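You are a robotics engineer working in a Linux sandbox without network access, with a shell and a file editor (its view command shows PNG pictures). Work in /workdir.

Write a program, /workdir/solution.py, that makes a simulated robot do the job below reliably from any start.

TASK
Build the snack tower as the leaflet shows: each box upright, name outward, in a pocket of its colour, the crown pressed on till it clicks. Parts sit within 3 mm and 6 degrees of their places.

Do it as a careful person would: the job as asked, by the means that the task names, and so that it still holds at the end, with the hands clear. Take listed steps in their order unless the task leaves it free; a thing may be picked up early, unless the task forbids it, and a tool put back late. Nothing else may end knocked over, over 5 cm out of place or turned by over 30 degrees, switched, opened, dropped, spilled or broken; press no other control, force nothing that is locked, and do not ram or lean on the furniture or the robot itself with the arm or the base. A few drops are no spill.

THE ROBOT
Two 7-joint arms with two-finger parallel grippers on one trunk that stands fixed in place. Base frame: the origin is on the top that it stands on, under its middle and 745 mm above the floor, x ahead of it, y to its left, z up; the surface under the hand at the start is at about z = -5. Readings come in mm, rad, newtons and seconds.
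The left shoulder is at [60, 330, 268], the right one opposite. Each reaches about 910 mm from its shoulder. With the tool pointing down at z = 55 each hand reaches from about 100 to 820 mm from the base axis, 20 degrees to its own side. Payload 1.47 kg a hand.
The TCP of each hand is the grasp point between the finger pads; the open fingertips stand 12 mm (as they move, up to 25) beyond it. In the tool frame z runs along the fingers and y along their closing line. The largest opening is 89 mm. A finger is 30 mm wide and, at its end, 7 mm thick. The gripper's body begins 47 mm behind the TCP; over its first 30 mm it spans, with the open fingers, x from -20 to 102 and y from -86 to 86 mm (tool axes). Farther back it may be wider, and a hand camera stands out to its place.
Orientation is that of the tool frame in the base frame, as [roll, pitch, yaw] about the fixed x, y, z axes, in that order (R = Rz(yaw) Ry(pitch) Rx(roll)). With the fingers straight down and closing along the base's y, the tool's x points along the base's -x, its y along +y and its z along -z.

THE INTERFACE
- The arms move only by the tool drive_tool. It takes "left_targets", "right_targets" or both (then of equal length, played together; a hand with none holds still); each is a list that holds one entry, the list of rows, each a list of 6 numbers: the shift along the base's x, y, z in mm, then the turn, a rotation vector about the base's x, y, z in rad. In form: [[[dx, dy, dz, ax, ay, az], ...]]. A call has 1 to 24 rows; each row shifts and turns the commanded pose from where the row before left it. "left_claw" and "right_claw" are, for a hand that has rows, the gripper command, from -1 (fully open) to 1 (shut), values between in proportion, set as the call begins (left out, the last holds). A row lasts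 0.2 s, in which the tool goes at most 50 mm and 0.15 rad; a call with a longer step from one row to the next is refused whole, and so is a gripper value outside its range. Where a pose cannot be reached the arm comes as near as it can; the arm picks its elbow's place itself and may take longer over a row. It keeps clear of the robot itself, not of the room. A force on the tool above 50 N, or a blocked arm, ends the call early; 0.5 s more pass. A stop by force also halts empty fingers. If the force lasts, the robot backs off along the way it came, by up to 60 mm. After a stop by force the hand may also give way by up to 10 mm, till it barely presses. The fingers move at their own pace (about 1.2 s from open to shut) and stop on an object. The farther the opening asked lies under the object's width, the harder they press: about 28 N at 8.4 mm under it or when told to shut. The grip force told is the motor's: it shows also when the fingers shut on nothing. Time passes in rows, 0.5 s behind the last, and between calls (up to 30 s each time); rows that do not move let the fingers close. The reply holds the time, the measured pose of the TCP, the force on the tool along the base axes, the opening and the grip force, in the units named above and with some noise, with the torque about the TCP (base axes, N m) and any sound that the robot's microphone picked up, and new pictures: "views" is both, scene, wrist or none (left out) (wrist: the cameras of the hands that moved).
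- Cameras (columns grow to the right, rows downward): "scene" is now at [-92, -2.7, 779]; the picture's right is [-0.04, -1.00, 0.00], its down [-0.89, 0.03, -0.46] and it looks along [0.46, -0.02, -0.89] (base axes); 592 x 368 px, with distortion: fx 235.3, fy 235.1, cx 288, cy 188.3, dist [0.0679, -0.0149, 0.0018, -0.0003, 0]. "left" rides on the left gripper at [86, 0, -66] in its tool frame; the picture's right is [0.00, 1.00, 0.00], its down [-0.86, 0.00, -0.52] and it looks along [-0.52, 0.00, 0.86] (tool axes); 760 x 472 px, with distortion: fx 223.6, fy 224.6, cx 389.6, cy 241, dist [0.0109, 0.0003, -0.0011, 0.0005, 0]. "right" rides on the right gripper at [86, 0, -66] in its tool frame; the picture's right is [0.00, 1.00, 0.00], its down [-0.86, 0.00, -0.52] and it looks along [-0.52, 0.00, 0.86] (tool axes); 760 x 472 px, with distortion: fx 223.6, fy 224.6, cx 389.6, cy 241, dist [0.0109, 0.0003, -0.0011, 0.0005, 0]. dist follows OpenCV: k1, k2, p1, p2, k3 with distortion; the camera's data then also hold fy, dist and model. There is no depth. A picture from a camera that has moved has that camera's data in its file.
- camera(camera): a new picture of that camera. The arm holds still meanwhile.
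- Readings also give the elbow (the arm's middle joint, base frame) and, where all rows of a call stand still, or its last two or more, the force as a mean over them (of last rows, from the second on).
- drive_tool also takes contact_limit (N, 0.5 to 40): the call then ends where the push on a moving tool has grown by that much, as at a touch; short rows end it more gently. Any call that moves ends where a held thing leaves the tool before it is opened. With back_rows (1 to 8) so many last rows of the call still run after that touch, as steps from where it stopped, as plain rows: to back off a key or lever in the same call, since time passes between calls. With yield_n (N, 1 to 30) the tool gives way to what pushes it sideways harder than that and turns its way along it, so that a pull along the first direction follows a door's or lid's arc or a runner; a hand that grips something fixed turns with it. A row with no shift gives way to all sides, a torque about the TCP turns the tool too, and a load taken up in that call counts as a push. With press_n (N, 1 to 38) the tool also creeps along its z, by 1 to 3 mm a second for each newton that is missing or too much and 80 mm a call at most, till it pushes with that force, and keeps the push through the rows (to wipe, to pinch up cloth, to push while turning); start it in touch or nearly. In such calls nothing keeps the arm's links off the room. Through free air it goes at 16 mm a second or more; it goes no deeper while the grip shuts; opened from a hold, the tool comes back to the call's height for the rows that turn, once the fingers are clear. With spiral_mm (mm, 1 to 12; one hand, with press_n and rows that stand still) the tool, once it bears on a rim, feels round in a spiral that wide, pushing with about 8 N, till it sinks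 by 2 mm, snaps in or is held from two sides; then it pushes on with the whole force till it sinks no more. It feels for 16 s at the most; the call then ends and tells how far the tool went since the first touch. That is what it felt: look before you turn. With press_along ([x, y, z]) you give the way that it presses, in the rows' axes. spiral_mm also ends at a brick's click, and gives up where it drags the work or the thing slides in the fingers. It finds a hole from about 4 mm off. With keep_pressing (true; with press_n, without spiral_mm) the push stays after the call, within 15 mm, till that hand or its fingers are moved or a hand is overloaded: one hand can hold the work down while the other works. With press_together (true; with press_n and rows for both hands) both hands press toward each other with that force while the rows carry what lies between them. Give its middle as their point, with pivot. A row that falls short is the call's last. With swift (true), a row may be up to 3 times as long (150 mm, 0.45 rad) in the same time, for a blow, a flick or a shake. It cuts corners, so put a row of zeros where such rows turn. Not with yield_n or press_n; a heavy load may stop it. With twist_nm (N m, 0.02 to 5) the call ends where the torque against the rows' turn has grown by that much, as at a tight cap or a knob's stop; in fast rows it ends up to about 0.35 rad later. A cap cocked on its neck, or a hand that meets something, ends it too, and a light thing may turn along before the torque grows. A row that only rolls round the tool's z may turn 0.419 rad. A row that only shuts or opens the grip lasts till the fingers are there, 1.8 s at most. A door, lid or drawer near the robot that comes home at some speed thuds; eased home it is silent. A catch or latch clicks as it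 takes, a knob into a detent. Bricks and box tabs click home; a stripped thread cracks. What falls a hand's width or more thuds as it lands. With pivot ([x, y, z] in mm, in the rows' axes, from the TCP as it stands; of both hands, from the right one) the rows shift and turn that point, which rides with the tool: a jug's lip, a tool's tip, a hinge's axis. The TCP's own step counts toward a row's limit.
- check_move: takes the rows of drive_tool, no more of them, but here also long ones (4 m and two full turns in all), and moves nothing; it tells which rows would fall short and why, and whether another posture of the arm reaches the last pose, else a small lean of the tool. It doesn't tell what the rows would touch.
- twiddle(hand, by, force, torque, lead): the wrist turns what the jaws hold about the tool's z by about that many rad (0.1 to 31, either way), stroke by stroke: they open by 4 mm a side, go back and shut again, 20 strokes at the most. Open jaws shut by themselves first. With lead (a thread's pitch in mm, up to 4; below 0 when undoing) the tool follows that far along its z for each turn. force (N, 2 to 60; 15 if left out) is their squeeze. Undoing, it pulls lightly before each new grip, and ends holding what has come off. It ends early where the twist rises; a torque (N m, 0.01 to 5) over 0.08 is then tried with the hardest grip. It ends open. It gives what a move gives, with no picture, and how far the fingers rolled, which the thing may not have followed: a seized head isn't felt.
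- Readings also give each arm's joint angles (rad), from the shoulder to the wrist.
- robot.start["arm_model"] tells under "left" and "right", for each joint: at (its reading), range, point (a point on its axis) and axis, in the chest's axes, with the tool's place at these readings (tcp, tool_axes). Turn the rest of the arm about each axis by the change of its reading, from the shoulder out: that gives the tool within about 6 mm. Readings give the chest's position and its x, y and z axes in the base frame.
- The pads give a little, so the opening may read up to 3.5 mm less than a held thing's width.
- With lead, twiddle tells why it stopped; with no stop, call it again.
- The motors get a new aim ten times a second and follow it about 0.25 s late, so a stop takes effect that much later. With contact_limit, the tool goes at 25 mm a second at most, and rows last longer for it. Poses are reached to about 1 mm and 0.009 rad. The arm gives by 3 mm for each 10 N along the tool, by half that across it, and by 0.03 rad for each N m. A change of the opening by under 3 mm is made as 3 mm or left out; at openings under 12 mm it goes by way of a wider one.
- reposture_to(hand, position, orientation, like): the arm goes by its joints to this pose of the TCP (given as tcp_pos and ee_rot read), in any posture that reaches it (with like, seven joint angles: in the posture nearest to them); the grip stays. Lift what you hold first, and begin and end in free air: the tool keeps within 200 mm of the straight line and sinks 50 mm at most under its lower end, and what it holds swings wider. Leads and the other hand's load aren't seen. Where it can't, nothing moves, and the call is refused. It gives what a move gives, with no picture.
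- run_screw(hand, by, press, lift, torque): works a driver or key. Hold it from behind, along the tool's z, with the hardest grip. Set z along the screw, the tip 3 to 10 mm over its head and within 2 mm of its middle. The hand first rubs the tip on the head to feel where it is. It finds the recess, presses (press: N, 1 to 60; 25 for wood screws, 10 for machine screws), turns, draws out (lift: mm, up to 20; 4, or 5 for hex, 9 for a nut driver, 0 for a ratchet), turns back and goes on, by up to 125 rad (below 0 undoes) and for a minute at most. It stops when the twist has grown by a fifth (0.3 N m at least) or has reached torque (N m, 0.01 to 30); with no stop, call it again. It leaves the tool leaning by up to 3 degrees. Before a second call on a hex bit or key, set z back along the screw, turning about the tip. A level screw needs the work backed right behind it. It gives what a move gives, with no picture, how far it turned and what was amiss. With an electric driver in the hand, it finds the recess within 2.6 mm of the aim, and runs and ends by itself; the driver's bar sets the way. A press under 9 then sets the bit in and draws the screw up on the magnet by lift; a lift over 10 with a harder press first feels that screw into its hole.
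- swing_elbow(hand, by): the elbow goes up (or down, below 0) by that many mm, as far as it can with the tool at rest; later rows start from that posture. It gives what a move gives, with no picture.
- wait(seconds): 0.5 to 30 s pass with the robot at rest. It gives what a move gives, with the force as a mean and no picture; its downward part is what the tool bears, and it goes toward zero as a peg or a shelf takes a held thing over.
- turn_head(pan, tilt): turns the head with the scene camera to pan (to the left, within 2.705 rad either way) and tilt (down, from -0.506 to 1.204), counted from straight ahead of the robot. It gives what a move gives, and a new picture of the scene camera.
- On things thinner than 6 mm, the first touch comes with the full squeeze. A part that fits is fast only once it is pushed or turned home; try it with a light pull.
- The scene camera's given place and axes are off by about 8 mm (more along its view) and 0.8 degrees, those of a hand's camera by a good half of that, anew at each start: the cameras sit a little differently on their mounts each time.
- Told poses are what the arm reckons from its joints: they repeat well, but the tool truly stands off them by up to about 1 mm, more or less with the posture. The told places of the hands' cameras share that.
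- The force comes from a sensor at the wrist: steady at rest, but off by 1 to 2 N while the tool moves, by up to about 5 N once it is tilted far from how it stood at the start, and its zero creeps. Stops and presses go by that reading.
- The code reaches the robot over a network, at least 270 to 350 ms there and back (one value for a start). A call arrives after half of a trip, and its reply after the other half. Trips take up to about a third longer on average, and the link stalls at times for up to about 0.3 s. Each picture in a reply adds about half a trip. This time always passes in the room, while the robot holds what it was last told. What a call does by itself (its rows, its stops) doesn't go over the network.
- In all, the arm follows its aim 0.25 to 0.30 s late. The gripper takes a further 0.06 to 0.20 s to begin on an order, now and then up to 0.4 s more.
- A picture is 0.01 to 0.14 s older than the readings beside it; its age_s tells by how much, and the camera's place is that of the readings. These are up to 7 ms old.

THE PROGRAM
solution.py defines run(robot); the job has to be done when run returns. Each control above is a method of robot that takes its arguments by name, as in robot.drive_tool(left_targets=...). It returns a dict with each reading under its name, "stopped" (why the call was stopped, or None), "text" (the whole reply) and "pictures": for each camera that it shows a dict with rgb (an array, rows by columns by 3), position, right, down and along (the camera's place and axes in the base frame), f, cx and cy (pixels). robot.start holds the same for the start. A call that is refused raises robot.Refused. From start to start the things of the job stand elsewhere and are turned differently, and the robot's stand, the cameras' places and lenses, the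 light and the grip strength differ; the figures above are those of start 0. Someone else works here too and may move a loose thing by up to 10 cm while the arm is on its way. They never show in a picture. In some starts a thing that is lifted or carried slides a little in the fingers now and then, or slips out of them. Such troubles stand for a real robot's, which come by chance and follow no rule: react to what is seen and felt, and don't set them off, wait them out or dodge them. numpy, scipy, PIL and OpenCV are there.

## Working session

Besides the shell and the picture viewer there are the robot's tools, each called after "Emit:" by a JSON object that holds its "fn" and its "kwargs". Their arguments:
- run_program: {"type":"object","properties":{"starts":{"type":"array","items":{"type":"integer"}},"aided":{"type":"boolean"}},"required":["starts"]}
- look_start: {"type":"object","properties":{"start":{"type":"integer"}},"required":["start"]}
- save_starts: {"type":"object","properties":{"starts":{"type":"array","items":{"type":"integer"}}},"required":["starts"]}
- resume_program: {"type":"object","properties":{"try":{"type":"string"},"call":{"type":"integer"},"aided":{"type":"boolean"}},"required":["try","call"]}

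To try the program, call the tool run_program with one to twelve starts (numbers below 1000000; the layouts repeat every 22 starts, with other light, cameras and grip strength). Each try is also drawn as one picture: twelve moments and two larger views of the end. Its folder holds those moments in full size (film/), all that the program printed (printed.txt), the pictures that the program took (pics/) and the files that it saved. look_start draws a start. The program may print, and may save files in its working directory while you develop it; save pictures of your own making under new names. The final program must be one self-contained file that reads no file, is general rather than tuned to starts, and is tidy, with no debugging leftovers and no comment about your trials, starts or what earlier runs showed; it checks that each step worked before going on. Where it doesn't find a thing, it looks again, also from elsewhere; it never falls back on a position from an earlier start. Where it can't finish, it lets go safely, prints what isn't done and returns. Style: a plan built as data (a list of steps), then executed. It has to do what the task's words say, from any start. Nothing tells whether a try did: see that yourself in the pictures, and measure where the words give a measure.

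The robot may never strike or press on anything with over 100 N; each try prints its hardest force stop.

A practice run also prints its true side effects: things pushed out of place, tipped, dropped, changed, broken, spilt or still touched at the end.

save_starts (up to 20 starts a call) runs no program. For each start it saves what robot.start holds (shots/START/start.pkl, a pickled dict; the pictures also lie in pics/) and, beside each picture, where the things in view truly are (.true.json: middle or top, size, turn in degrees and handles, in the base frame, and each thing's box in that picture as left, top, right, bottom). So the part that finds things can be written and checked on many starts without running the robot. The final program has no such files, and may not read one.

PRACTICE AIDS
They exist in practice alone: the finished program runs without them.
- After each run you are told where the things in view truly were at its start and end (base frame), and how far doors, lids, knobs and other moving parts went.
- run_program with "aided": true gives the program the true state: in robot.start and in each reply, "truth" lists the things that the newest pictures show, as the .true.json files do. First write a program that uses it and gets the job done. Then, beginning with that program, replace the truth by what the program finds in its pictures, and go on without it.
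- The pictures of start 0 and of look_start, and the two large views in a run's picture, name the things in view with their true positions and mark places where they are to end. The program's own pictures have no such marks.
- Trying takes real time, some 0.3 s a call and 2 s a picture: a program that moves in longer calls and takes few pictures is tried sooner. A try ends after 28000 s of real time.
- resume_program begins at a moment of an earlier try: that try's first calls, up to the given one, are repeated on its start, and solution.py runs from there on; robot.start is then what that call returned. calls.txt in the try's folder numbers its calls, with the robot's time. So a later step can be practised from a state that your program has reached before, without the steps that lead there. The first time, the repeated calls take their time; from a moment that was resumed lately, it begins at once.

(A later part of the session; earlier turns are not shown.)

View /workdir/runs/016_start6/film.png

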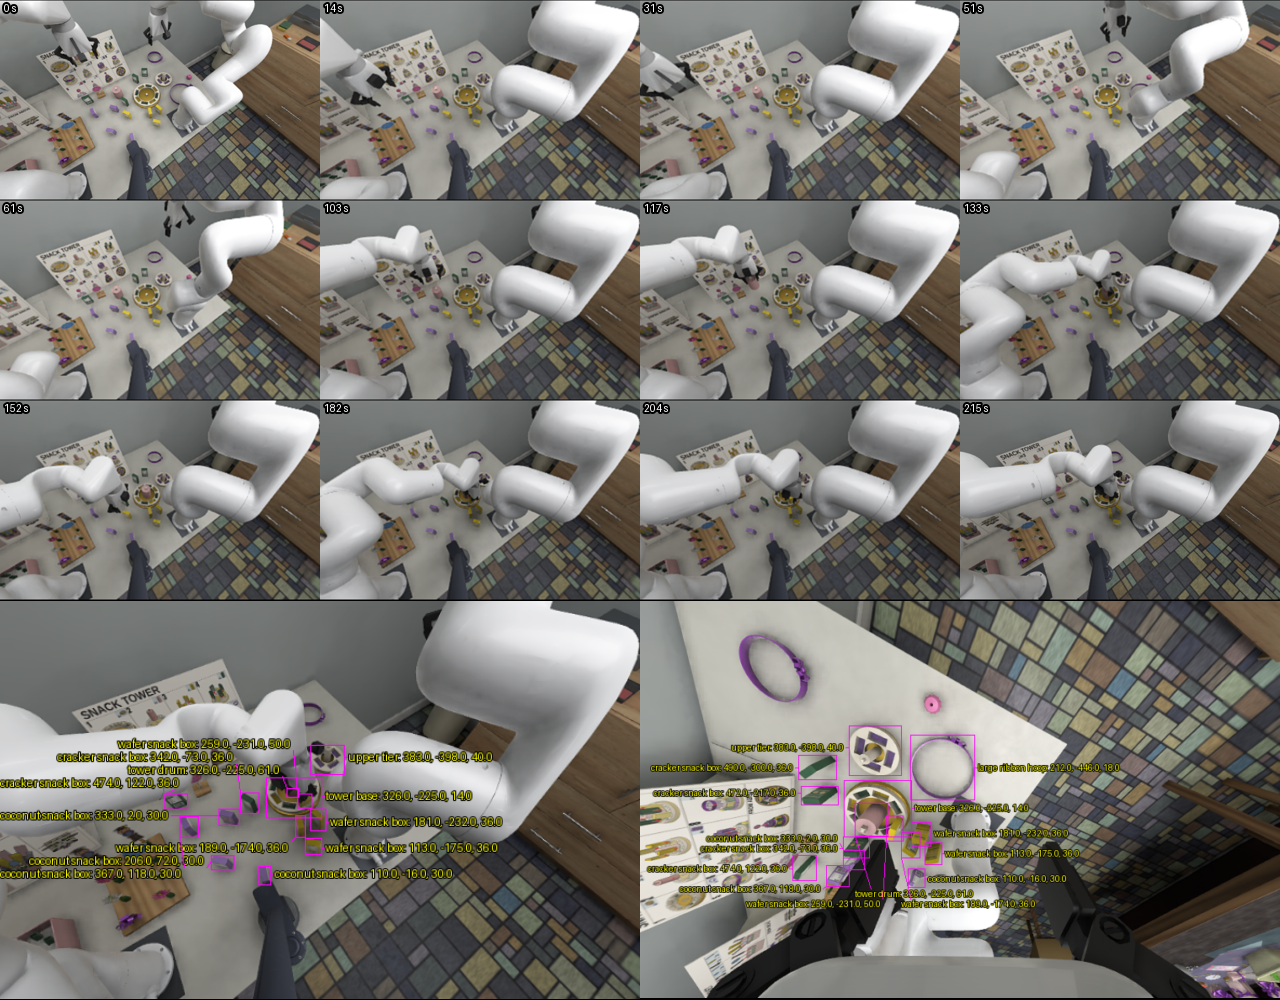

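```bash
cd /workdir && ls src dev runs && wc -l src/* && cat build.sh
```

```text
dev:
c0.pkl
cal.pkl
cal2.pkl
cam.py
d.py
ed.py
ex.py
explib.py
faces.pkl
hook.py
ik0.py
kin.py
m1.py
m2.py
m3.py
m4.py
m5.py
meas.py
mont.py
p1.py
sol.py
surv
t1.py
t10.py
t11.py
t12.py
t13.py
t2.py
t3.py
t4.py
t5.py
t6.py
t7.py
t8.py
t9.py

runs:
003_start3
004_start0
005_start0
006_start7
007_start7
008_start0
009_start0
010_start7
011_start0
011_start1
011_start10
011_start11
011_start2
011_start3
011_start4
011_start5
011_start6
011_start8
011_start9
012_start12
012_start13
012_start14
012_start15
012_start16
012_start17
012_start18
012_start19
012_start20
012_start21
013_start0
014_start0
015_start0
016_start0
016_start1
016_start2
016_start3
016_start5
016_start6

src:
00_head.py
05_plan.py
10_math.py
20_shapes.py
25_kinematics.py
30_views.py
35_calib.py
37_colour.py
40_kinds.py
48_stereo.py
50_scene.py
60_planner.py
70_arms.py
80_builder.py
   18 src/00_head.py
   26 src/05_plan.py
   83 src/10_math.py
  257 src/20_shapes.py
  108 src/25_kinematics.py
  220 src/30_views.py
   56 src/35_calib.py
   75 src/37_colour.py
   86 src/40_kinds.py
   48 src/48_stereo.py
  241 src/50_scene.py
  247 src/60_planner.py
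  147 src/70_arms.py
  266 src/80_builder.py
 1878 total
#!/bin/bash
cd /workdir; cat src/*.py > dev/sol.py
if [ "$1" = final ]; then cp dev/sol.py solution.py; elif [ -n "$1" ]; then cat dev/sol.py "$@" > solution.py; fi
```

```bash
cd /workdir && cat src/00_head.py src/05_plan.py src/10_math.py src/20_shapes.py src/25_kinematics.py
```

```text
"""Builds the snack tower of the leaflet with the two arms and their hand cameras.

The job is the list PLAN.  For each step the part is found in the pictures, a grip is chosen
that works both where it stands and where it belongs, and the result is checked by sight.
Lengths are in mm, angles in rad and poses are 4x4 matrices.  A part's own frame has its
origin under its middle, z up and its front (name, bow, sign) towards -y.
"""
from collections import namedtuple
from contextlib import contextmanager, suppress
from copy import copy
from functools import cached_property, lru_cache
from itertools import chain, product

import cv2
import numpy as np
from scipy.spatial import Delaunay, cKDTree
from scipy.spatial.transform import Rotation



# ---------------------------------------------------------------- the job

# A seat lies at a radius and height from the part named by "on", at each of the turns (degrees)
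# from the front of the part named by "facing"; the part "sighted_by" shows where that is.
Step = namedtuple("Step", "action part on facing sighted_by radius height turns",
                  defaults=(None,) * 6)
Seat = namedtuple("Seat", "step turned")
QUARTERS = (0, 90, 180, 270)
PLAN = [
    Step("stand", "base"),
    Step("fit", "drum", "base", "base", "base", 0, 14, QUARTERS),
    Step("fit", "yellow box", "base", "base", "base", 68, 14, QUARTERS),
    Step("fit", "green box", "base", "base", "base", 68, 14, (45, 135, 225, 315)),
    Step("inspect", "base"),
    Step("fit", "large hoop", "base", "base", "base", 0, 30, (0,)),
    Step("fit", "tier", "drum", "base", "drum", 0, 79, QUARTERS),
    Step("fit", "purple box", "tier", "tier", "tier", 37, 6, QUARTERS),
    Step("inspect", "tier"),
    Step("fit", "small hoop", "tier", "base", "tier", 0, 19.7, (0,)),
    Step("fit", "crown", "tier", "base", "tier", 0, 72, QUARTERS),
    Step("press", "crown"),
    Step("fit", "topper", "crown", "base", "crown", 0, 14, (0,)),
    Step("inspect", "base"),
]

# ---------------------------------------------------------------- geometry

X, Y, Z = np.eye(3)
DEG = np.pi / 180
CHANCE = np.random.default_rng(0)
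inverse = np.linalg.inv


def length(vectors):
    return np.linalg.norm(vectors, axis=-1)


def unit(vectors):
    return vectors / np.maximum(length(vectors), 1e-9)[..., None]


def turn(axis, angle):
    """Rotation matrices about axis 0, 1 or 2."""
    angle = np.asarray(angle, float)
    i, j = (axis + 1) % 3, (axis + 2) % 3
    matrix = np.zeros(angle.shape + (3, 3))
    matrix[..., axis, axis] = 1
    matrix[..., i, i] = matrix[..., j, j] = np.cos(angle)
    matrix[..., j, i] = np.sin(angle)
    matrix[..., i, j] = -matrix[..., j, i]
    return matrix


def frame(shift=(0, 0, 0), rotation=np.eye(3)):
    shift = np.asarray(shift, float)
    pose = np.zeros(np.broadcast_shapes(shift.shape[:-1], rotation.shape[:-2]) + (4, 4))
    pose[..., :3, :3], pose[..., :3, 3], pose[..., 3, 3] = rotation, shift, 1
    return pose


def spin(angle):
    return frame(rotation=turn(2, angle))


def rotated(pose, vectors):
    return vectors @ np.swapaxes(pose[..., :3, :3], -1, -2)


def carried(pose, points):
    return rotated(pose, np.atleast_2d(points)) + pose[..., None, :3, 3]


def nudged(pose, twist):
    """The pose shifted by twist[:3] and turned by twist[3:] about its origin, in outer axes."""
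    twist = np.array(twist, float)
    rotation = Rotation.from_rotvec(twist[..., 3:]).as_matrix()
    return frame(pose[:3, 3] + twist[..., :3], rotation @ pose[:3, :3])


def twist_between(start, end):
    rotation = Rotation.from_matrix(end[:3, :3] @ start[:3, :3].T)
    return np.r_[end[:3, 3] - start[:3, 3], rotation.as_rotvec()]


def apart(first, second):
    """Distance and angle between two poses."""
    twist = twist_between(first, second)
    return length(twist[:3]), length(twist[3:])


def is_near(first, second, distance, degrees):
    return np.all(np.less(apart(first, second), (distance, degrees * DEG)))


def spread(span, pitch):
    """Evenly spaced fractions of a span, about one pitch apart."""
    count = max(1, round(span / pitch))
    return (np.arange(count) + 0.5) / count


def lattice(*axes):
    return np.stack(np.meshgrid(*axes, indexing="ij"), -1).reshape(-1, len(axes))



def gridded(points, pitch):
    return np.unique(np.round(points / pitch), axis=0) * pitch

# ---------------------------------------------------------------- shapes of the parts

(UNSEEN, PALE, OTHER, YELLOW, GREEN, LILAC, VIOLET, PINK, MAGENTA, WOOD, GLARE,
 GOLD, LABEL, BARE, ANY) = range(15)


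class Shape:
    """A rigid thing as coloured patches, edges and the solids that hide what is behind it.

    A patch is its middle, its area vector and its colour.  An edge point is its place, its
    direction and, for the outline of a round surface, the normal of that surface.
    """

    def __init__(self, pitch=5):
        self.pitch = pitch
        self.patches, self.edges = np.zeros((0, 7)), np.zeros((0, 9))
        self.blocks, self.rounds = [], []

    def add_patches(self, points, areas, colour):
        areas = np.broadcast_to(areas, points.shape)
        self.patches = np.r_[self.patches, np.c_[points, areas, np.full(len(points), colour)]]

    def line(self, start, end, pitch=4):
        start, way = np.asarray(start, float), np.subtract(end, start)
        points = start + (0.08 + 0.84 * spread(length(way), pitch))[:, None] * way
        self.edges = np.r_[self.edges, np.c_[points, 0 * points + unit(way), 0 * points]]

    def circle(self, radius, height):
        axes = turn(2, 2 * np.pi * spread(10 * np.sqrt(radius), 1))
        points = radius * axes[..., 0] + height * Z
        self.edges = np.r_[self.edges, np.c_[points, axes[..., 1], 0 * points]]

    def rectangle(self, middle, u, v, pitch=4):
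        corners = middle + np.array([u + v, v - u, -u - v, u - v])
        for k in range(4):
            self.line(corners[k - 1], corners[k], pitch)

    def face(self, middle, u, v, colour):
        """A flat patchwork with half sides u and v that faces along u x v."""
        steps = 2 * lattice(*(spread(2 * length(half), self.pitch) for half in (u, v))) - 1
        self.add_patches(middle + steps @ [u, v], 4 * np.cross(u, v) / len(steps), colour)

    def block(self, low, high, colour, edged=True):
        middle, half = np.add(low, high) / 2, np.diag(np.subtract(high, low) / 2)
        self.blocks.append((low, high))
        for k in range(3):
            u, v, w = half[k - 2], half[k - 1], half[k]
            self.face(middle + w, u, v, colour)
            self.face(middle - w, v, u, colour)
            for corner in (u + v, v - u, -u - v, u - v) if edged else ():
                self.line(middle + corner - w, middle + corner + w, np.sqrt(length(w) / 2))

    def lathe(self, profile, colour):
        """A surface of revolution; its profile (radius, height) runs from foot to top."""
        for (r0, z0), (r1, z1) in zip(profile, profile[1:]):
            fractions = spread(np.hypot(r1 - r0, z1 - z0), self.pitch)
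            for fraction in fractions:
                radius, height = r0 + fraction * (r1 - r0), z0 + fraction * (z1 - z0)
                out = turn(2, 2 * np.pi * spread(2 * np.pi * radius, self.pitch))[..., 0]
                share = 2 * np.pi * radius / len(out) / len(fractions)
                self.add_patches(radius * out + height * Z,
                                 share * ((z1 - z0) * out - (r1 - r0) * Z), colour)

    def rod(self, radius, foot, top, colour):
        self.lathe([(radius, foot), (radius, top)], colour)
        self.rounds.append((radius, foot, top, False))
        out = turn(2, 2 * np.pi * spread(72, 1))[..., 0]
        for height in foot + (top - foot) * spread(top - foot, self.pitch):
            self.edges = np.r_[self.edges, np.c_[radius * out + height * Z, 0 * out + Z, out]]

    @cached_property
    def points(self):
        return self.patches[self.patches[:, 6] != BARE, :3]

    @cached_property
    def tree(self):
        return cKDTree(self.points)

    @cached_property
    def beads(self):
        """Some of the points, as balls of no size."""
        points = CHANCE.permutation(self.points)[:200]
        return np.c_[points, np.zeros(len(points))]

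    def edges_along(self, way):
        """The shape with only those edges that run one way."""
        shape = copy(self)
        shape.edges = self.edges[abs(self.edges[:, 3:6] @ way) > 0.9]
        return shape

    def hides(self, points, eye, grown):
        """Which points the solids, grown by so much, hide from the eye (all in own frame)."""
        rays = eye - points + 1e-7
        hidden = np.zeros(len(points), bool)
        for low, high in self.blocks:
            a, b = (np.subtract(low, grown) - points) / rays, (np.add(high, grown) - points) / rays
            near, far = np.minimum(a, b).max(1), np.maximum(a, b).min(1)
            hidden |= np.maximum(near, 0) < np.minimum(far, 1)
        flat = (rays[:, :2] ** 2).sum(1)
        nearest = -(points[:, :2] * rays[:, :2]).sum(1) / flat
        for radius, foot, top, hollow in self.rounds:
            radius = radius if hollow else radius + grown
            square = nearest ** 2 - ((points[:, :2] ** 2).sum(1) - radius ** 2) / flat
            half = np.sqrt(np.maximum(square, 0))
            a, b = ((level - points[:, 2]) / rays[:, 2] for level in (foot - grown, top + grown))
            near, far = np.minimum(a, b).clip(0, 1), np.maximum(a, b).clip(0, 1)
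            if hollow:
                hit = np.any([(near < t) & (t < far) for t in (nearest - half, nearest + half)], 0)
            else:
                hit = np.maximum(near, nearest - half) < np.minimum(far, nearest + half)
            hidden |= hit & (square > 0)
        return hidden


def add_pockets(shape, colours, radius, floor, top):
    for k, colour in enumerate(colours):
        along, inward, _ = turn(2, 2 * np.pi * k / len(colours)).T
        middle = -radius * inward
        offsets = shape.patches[:, :3] - middle
        inside = (abs(offsets @ along) < 23) & (abs(offsets @ inward) < 11)
        shape.patches[inside, 6] = ANY
        shape.rectangle(middle + top * Z, 22.4 * along, 10.4 * inward, 6)
        shape.face(middle + floor * Z, 22 * along, 10 * inward, colour)


def base_shape():
    shape = Shape()
    shape.lathe([(95, 0), (95, 14), (88.5, 14)], GOLD)
    shape.lathe([(88.5, 14), (88.5, 30), (55.4, 30)], PALE)
    shape.lathe([(50, 14), (12, 14)], GOLD)
    shape.block((-7, -7, 14), (7, 7, 28), ANY, edged=False)
    add_pockets(shape, (YELLOW, GREEN) * 4, 68, 14, 30)
    shape.circle(88.5, 30)
    shape.circle(55.4, 30)
    shape.rounds.append((88.5, 0, 30, False))
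    return shape


def drum_shape():
    shape = Shape()
    shape.lathe([(10, 0), (28, 0)], PINK)
    shape.rod(28, 0, 79, PINK)
    shape.lathe([(28, 79), (10, 79)], PINK)
    shape.block((-7, -7, 79), (7, 7, 92.3), ANY)
    shape.rectangle(92.3 * Z, 7 * X, 7 * Y, 2)
    shape.circle(28, 79)
    shape.circle(28, 0.5)
    return shape


def tier_shape():
    shape = Shape()
    shape.lathe([(12, 0), (61, 0), (61, 6)], GOLD)
    shape.lathe([(61, 6), (61, 19.7), (24.7, 19.7)], PALE)
    shape.lathe([(24, 6), (13, 6)], GOLD)
    shape.rod(12, 15, 72, ANY)
    shape.lathe([(12, 72), (4, 72), (4, 82)], ANY)
    add_pockets(shape, (LILAC,) * 4, 37, 6, 19.7)
    for radius, height in ((61, 19.7), (24.7, 19.7), (12, 72)):
        shape.circle(radius, height)
    shape.rounds.append((61, 0, 19.7, False))
    return shape


def box_shape(colour, height):
    """A snack box: two biscuits and a stripe in front, a label and a bar code behind."""
    shape = Shape(pitch=3)
    shape.block((-20.8, -8.85, 0.1), (20.8, 8.85, height - 0.2), colour)
    x, y, z = shape.patches[:, :3].T
    for half, low, high in ((16.5, 0.45, 0.95), (15, 0.1, 0.36)):
        shape.patches[(y > 8.8) & (abs(x) < half) & (z > low * height) & (z < high * height),
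                      6] = LABEL
        shape.rectangle(9 * Y + (low + high) / 2 * height * Z, half * X,
                        (high - low) / 2 * height * Z, 8)
    shape.patches[(y < -8.8) & (np.hypot(abs(x) - 9.3, z - 0.54 * height) < 6.7), 6] = WOOD
    for level in (0.35, 0.39):
        shape.line((-21, -9, level * height), (21, -9, level * height), 6)
    return shape


def hoop_shape(radius, top, bow):
    """A band with a fan of loops, the bow, which reaches so far from its knot."""
    shape, inner = Shape(), radius - 2
    shape.lathe([(radius, 2), (radius, top), (inner, top), (inner, 2)], VIOLET)
    for ring in ((radius, top), (inner, top), (radius, 2), (inner, 2)):
        shape.circle(*ring)
    shape.rounds.append((radius - 1, 2, top, True))
    for half, low, high in ((0.95, 0.3, 1.05), (0.55, 1.05, 1.35)):
        shape.block((-half * bow, -radius - 11, low * bow), (half * bow, -radius - 2, high * bow),
                    VIOLET, edged=False)
    return shape


def crown_shape():
    shape = Shape()
    shape.lathe([(5, 0), (14, 0)], MAGENTA)
    shape.lathe([(14, 0), (17.5, 6), (19.3, 14), (18, 22), (14, 28.6), (3.2, 30.7)], MAGENTA)
    for ring in ((3.2, 30.7), (14, 28.6)):
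        shape.circle(*ring)
    shape.rounds += [(18, 5, 22, False), (14, 0, 28.6, False)]
    return shape


def holder_shape():
    shape = Shape()
    shape.block((-25, -25, 0), (25, 25, 12), WOOD)
    shape.block((-4.5, -4.5, 12), (4.5, 4.5, 32), ANY, edged=False)
    shape.lathe([(52, 0), (44, 0)], BARE)
    return shape


def topper_shape():
    """A stick, its tip at the origin, with a sign of twelve lobes in front of it."""
    shape = Shape(pitch=3)
    shape.rod(2, 0, 75, ANY)
    for height in (0, 75):
        shape.circle(2, height)
    centre = 69.5 * Z - 2.5 * Y
    disc = lattice(np.arange(-26, 27, 4), [0], np.arange(-26, 27, 4))
    shape.add_patches(centre + disc[length(disc) < 24], -16 * Y, MAGENTA)
    shape.add_patches(centre + disc[length(disc) < 27], 16 * Y, PALE)
    for lobe in 2 * np.pi * spread(12, 1):
        axes = turn(1, lobe + np.array([-0.7, 0, 0.7]))
        for radius in (6.8, 4.8):
            points = centre + 20.7 * turn(1, lobe)[:, 0] + radius * axes[..., 0]
            shape.edges = np.r_[shape.edges, np.c_[points, axes[..., 2], 0 * points]]
    for wide, high in ((24, 11), (19, 19), (11, 24)):
        shape.blocks.append((centre - (wide, 0.8, high), centre + (wide, 0.8, high)))
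    return shape


def tip_reach(gap):
    """How far the fingertips stand beyond the TCP."""
    return np.interp(gap, (0, 15, 30, 45, 60, 75, 89), (25, 25.6, 25.3, 24, 21.6, 17.6, 12))


@lru_cache(maxsize=None)
def hand_shape(gap):
    shape, tip, half = Shape(), tip_reach(gap), gap / 2
    shape.blocks.append(((-30, -54, -160), (27, 54, -47)))
    for side in (-1, 1):
        for inner, outer, back, front in ((0, 7, 10, 0), (0, 13, 50, 10), (0, 30, 70, 44),
                                          (-8, 52, 95, 56)):
            y0, y1 = sorted((side * (half + inner), side * (half + outer)))
            shape.blocks.append(((-15, y0, tip - back), (15, y1, tip - front)))
    return shape


def fingertip_shape():
    """The inner outlines of the wide open fingers, as their own camera sees them."""
    shape = Shape()
    for y in (-44.5, 44.5):
        shape.line((-14.5, y, -20), (-14.5, y, 8), 2)
        shape.line((-12, y, 10.3), (12, y, 10.3), 2)
    return shape


# ---------------------------------------------------------------- the robot's build

SIDES = ("left", "right")
SHOULDERS = {"left": np.array([60.0, 330, 268]), "right": np.array([60.0, -330, 268])}
SIGNS = {"left": np.array([-1, 1, -1, 1, -1, 1, -1]), "right": np.ones(7)}
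UPPER_ARM, FOREARM, WRIST = np.array([[52.5, 0, 293], [-77.5, 0, 342.5], [-76, 0, 246.8]])
JOINT_RANGE = np.array([[-2.9, -1.95, -2.9, 0.55, -2.9, -1.55, -2.9],
                        [2.9, 2.0, 2.9, 3.08, 2.9, 3.0, 2.9]])
DOWN = turn(1, np.pi)


def arm_at(side, joints):
    """The tool's pose and the balls (x, y, z, radius) that fill the arm, for joint angles."""
    q = np.moveaxis(joints * SIGNS[side], -1, 0)
    upper = frame(SHOULDERS[side], turn(2, q[0]) @ turn(1, q[1]) @ turn(2, q[2]))
    fore = upper @ frame(UPPER_ARM, turn(1, q[3]))
    wrist = fore @ frame(FOREARM, turn(2, q[4]) @ turn(1, q[5]))
    centres = np.concatenate([
        carried(upper, [(0, 0, 0), (0, 0, 75), (0, 0, 150), (20, 0, 225), UPPER_ARM]),
        carried(fore, [(-65, 0, 60), (-77, 0, 130), (-77, 0, 200), (-77, 0, 270), FOREARM]),
        carried(wrist, [(-76, 0, 0), (-76, 0, 55)])], -2)
    radii = np.broadcast_to([75, 70, 65, 70, 75, 65, 55, 62, 68, 65, 55, 45], centres.shape[:-1])
    return wrist @ frame(WRIST, turn(2, q[6] - np.pi)), np.append(centres, radii[..., None], -1)


def postures_for(side, tool, q7):
    """The joint angles that give a tool pose, for each angle of the last joint that allows it."""
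    wrist = tool[:3, :3] @ turn(2, np.pi - q7)
    span = tool[:3, 3] - wrist @ WRIST - SHOULDERS[side]
    a, b = length(UPPER_ARM), length(FOREARM)
    bend = np.arctan2(UPPER_ARM[0], UPPER_ARM[2]) - np.arctan2(FOREARM[0], FOREARM[2])
    with np.errstate(invalid="ignore", divide="ignore"):
        q4 = np.arccos((length(span) ** 2 - a * a - b * b) / (2 * a * b)) + bend
        in_fore, in_wrist = turn(1, -q4) @ UPPER_ARM + FOREARM, np.einsum("nji,nj->ni", wrist, span)
        q5 = np.arcsin(-in_wrist[:, 1] / in_fore[:, 0])
        q6 = (np.arctan2(in_fore[:, 0] * np.cos(q5), in_fore[:, 2])
              - np.arctan2(in_wrist[:, 0], in_wrist[:, 2]) + np.pi) % (2 * np.pi) - np.pi
        upper = wrist @ turn(1, -q6) @ turn(2, -q5) @ turn(1, -q4)
        sign = np.where(upper[:, 2, 0] > 0, -1, 1)
        q = np.c_[np.arctan2(sign * upper[:, 1, 2], sign * upper[:, 0, 2]),
                  sign * np.arccos(upper[:, 2, 2]),
                  np.arctan2(sign * upper[:, 2, 1], -sign * upper[:, 2, 0]), q4, q5, q6, q7]
        return q[((q > JOINT_RANGE[0]) & (q < JOINT_RANGE[1])).all(1)] * SIGNS[side]


def joints_for(side, tool, near=None):
    """Joint angles for a tool pose: elbow up, or nearest to those given; None if out of reach."""
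    best, spans = (np.zeros(7), (2.89, 0.03)) if near is None else (near, (0.7, 0.01))
    for span in spans:
        q = postures_for(side, tool, best[6] * SIGNS[side][6] + np.linspace(-span, span, 161))
        if not len(q):
            return None
        best = q[np.argmin(q[:, 2] ** 2 + 2 * q[:, 4] ** 2 if near is None else length(q - near))]
    return best


@lru_cache(maxsize=None)
def hand_balls(gap):
    """Balls (x, y, z, radius) that fill the hand at an opening, in the tool's frame."""
    tip, half = tip_reach(gap), gap / 2
    joint = np.array([0, half + 12, tip - 47])
    knuckle = np.array([0, np.interp(gap, (0, 45, 89), (44, 65, 79)),
                        np.interp(gap, (0, 45, 89), (-43, -51, -68))])
    jaw = [(lattice((-11.5, -4, 4, 11.5), [half + 3.5], [tip - 3.5]), 3.7),
           (lattice((-9, 0, 9), [half + 6.5], tip - np.array([15, 24, 33, 42])), 6.7),
           (joint + np.linspace(0, 1, 5)[:, None] * (knuckle - joint), 9.5)]
    parts = jaw + [(centres * (1, -1, 1), radius) for centres, radius in jaw] + [
        (lattice((-12, 10), (-41, -20, 0, 20, 41), [-59]), 13),
        (lattice([0], (-24, 0, 24), (-82, -110)), 31), (lattice([0], (-14, 14), (-138, -165)), 40),
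        (np.array([(-40, 0, -90), (-40, 0, -108), (87, 0, -80)]), 21),
        (np.array([(60, 0, -102)]), 12)]
    return np.concatenate([np.c_[centres, np.full(len(centres), radius)] for centres, radius in parts])


def carried_balls(pose, balls):
    centres = carried(pose, balls[:, :3])
    return np.append(centres, np.broadcast_to(balls[:, 3:], centres.shape[:-1] + (1,)), -1)


def robot_balls(side, joints):
    """Balls that fill an arm and its open hand."""
    tool, balls = arm_at(side, joints)
    return np.r_[balls, carried_balls(tool, lattice((-20, 60), (-45, 45), (-90, -15), [50]))]


def gap_between(balls, others):
    balls = balls.reshape(-1, 1, 4)
    return (length(balls[..., :3] - others[:, :3]) - balls[..., 3] - others[:, 3]).min()


def trunk_points():
    """Points on the parts of the robot that never move: the arms' columns and the head's stand."""
    column, stand = Shape(pitch=6), Shape(pitch=6)
    column.lathe([(64, 0), (66, 50), (66, 260)], ANY)
    stand.lathe([(52, 0), (52, 90)], ANY)
    stand.block((-115, -35, 82), (78, 35, 108), ANY)
    stand.block((-42, -20, 108), (28, 20, 800), ANY)
    points = stand.patches[:, :3] - 0.17 * np.maximum(stand.patches[:, 2:3] - 108, 0) * X
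    return np.concatenate([points] + [column.patches[:, :3] + shoulder * (1, 1, 0)
                                      for shoulder in SHOULDERS.values()])


TRUNK = cKDTree(trunk_points())
TRUNK_BALLS = np.r_[lattice([60], (-330, 330), np.arange(0, 250, 40), [52]),
                    lattice([0], [0], (20, 60), [48]), lattice((-80, -30, 10, 50), [0], [95], [32]),
                    [(10 - 0.17 * z, 0, z, 26) for z in range(130, 500, 35)]]
```

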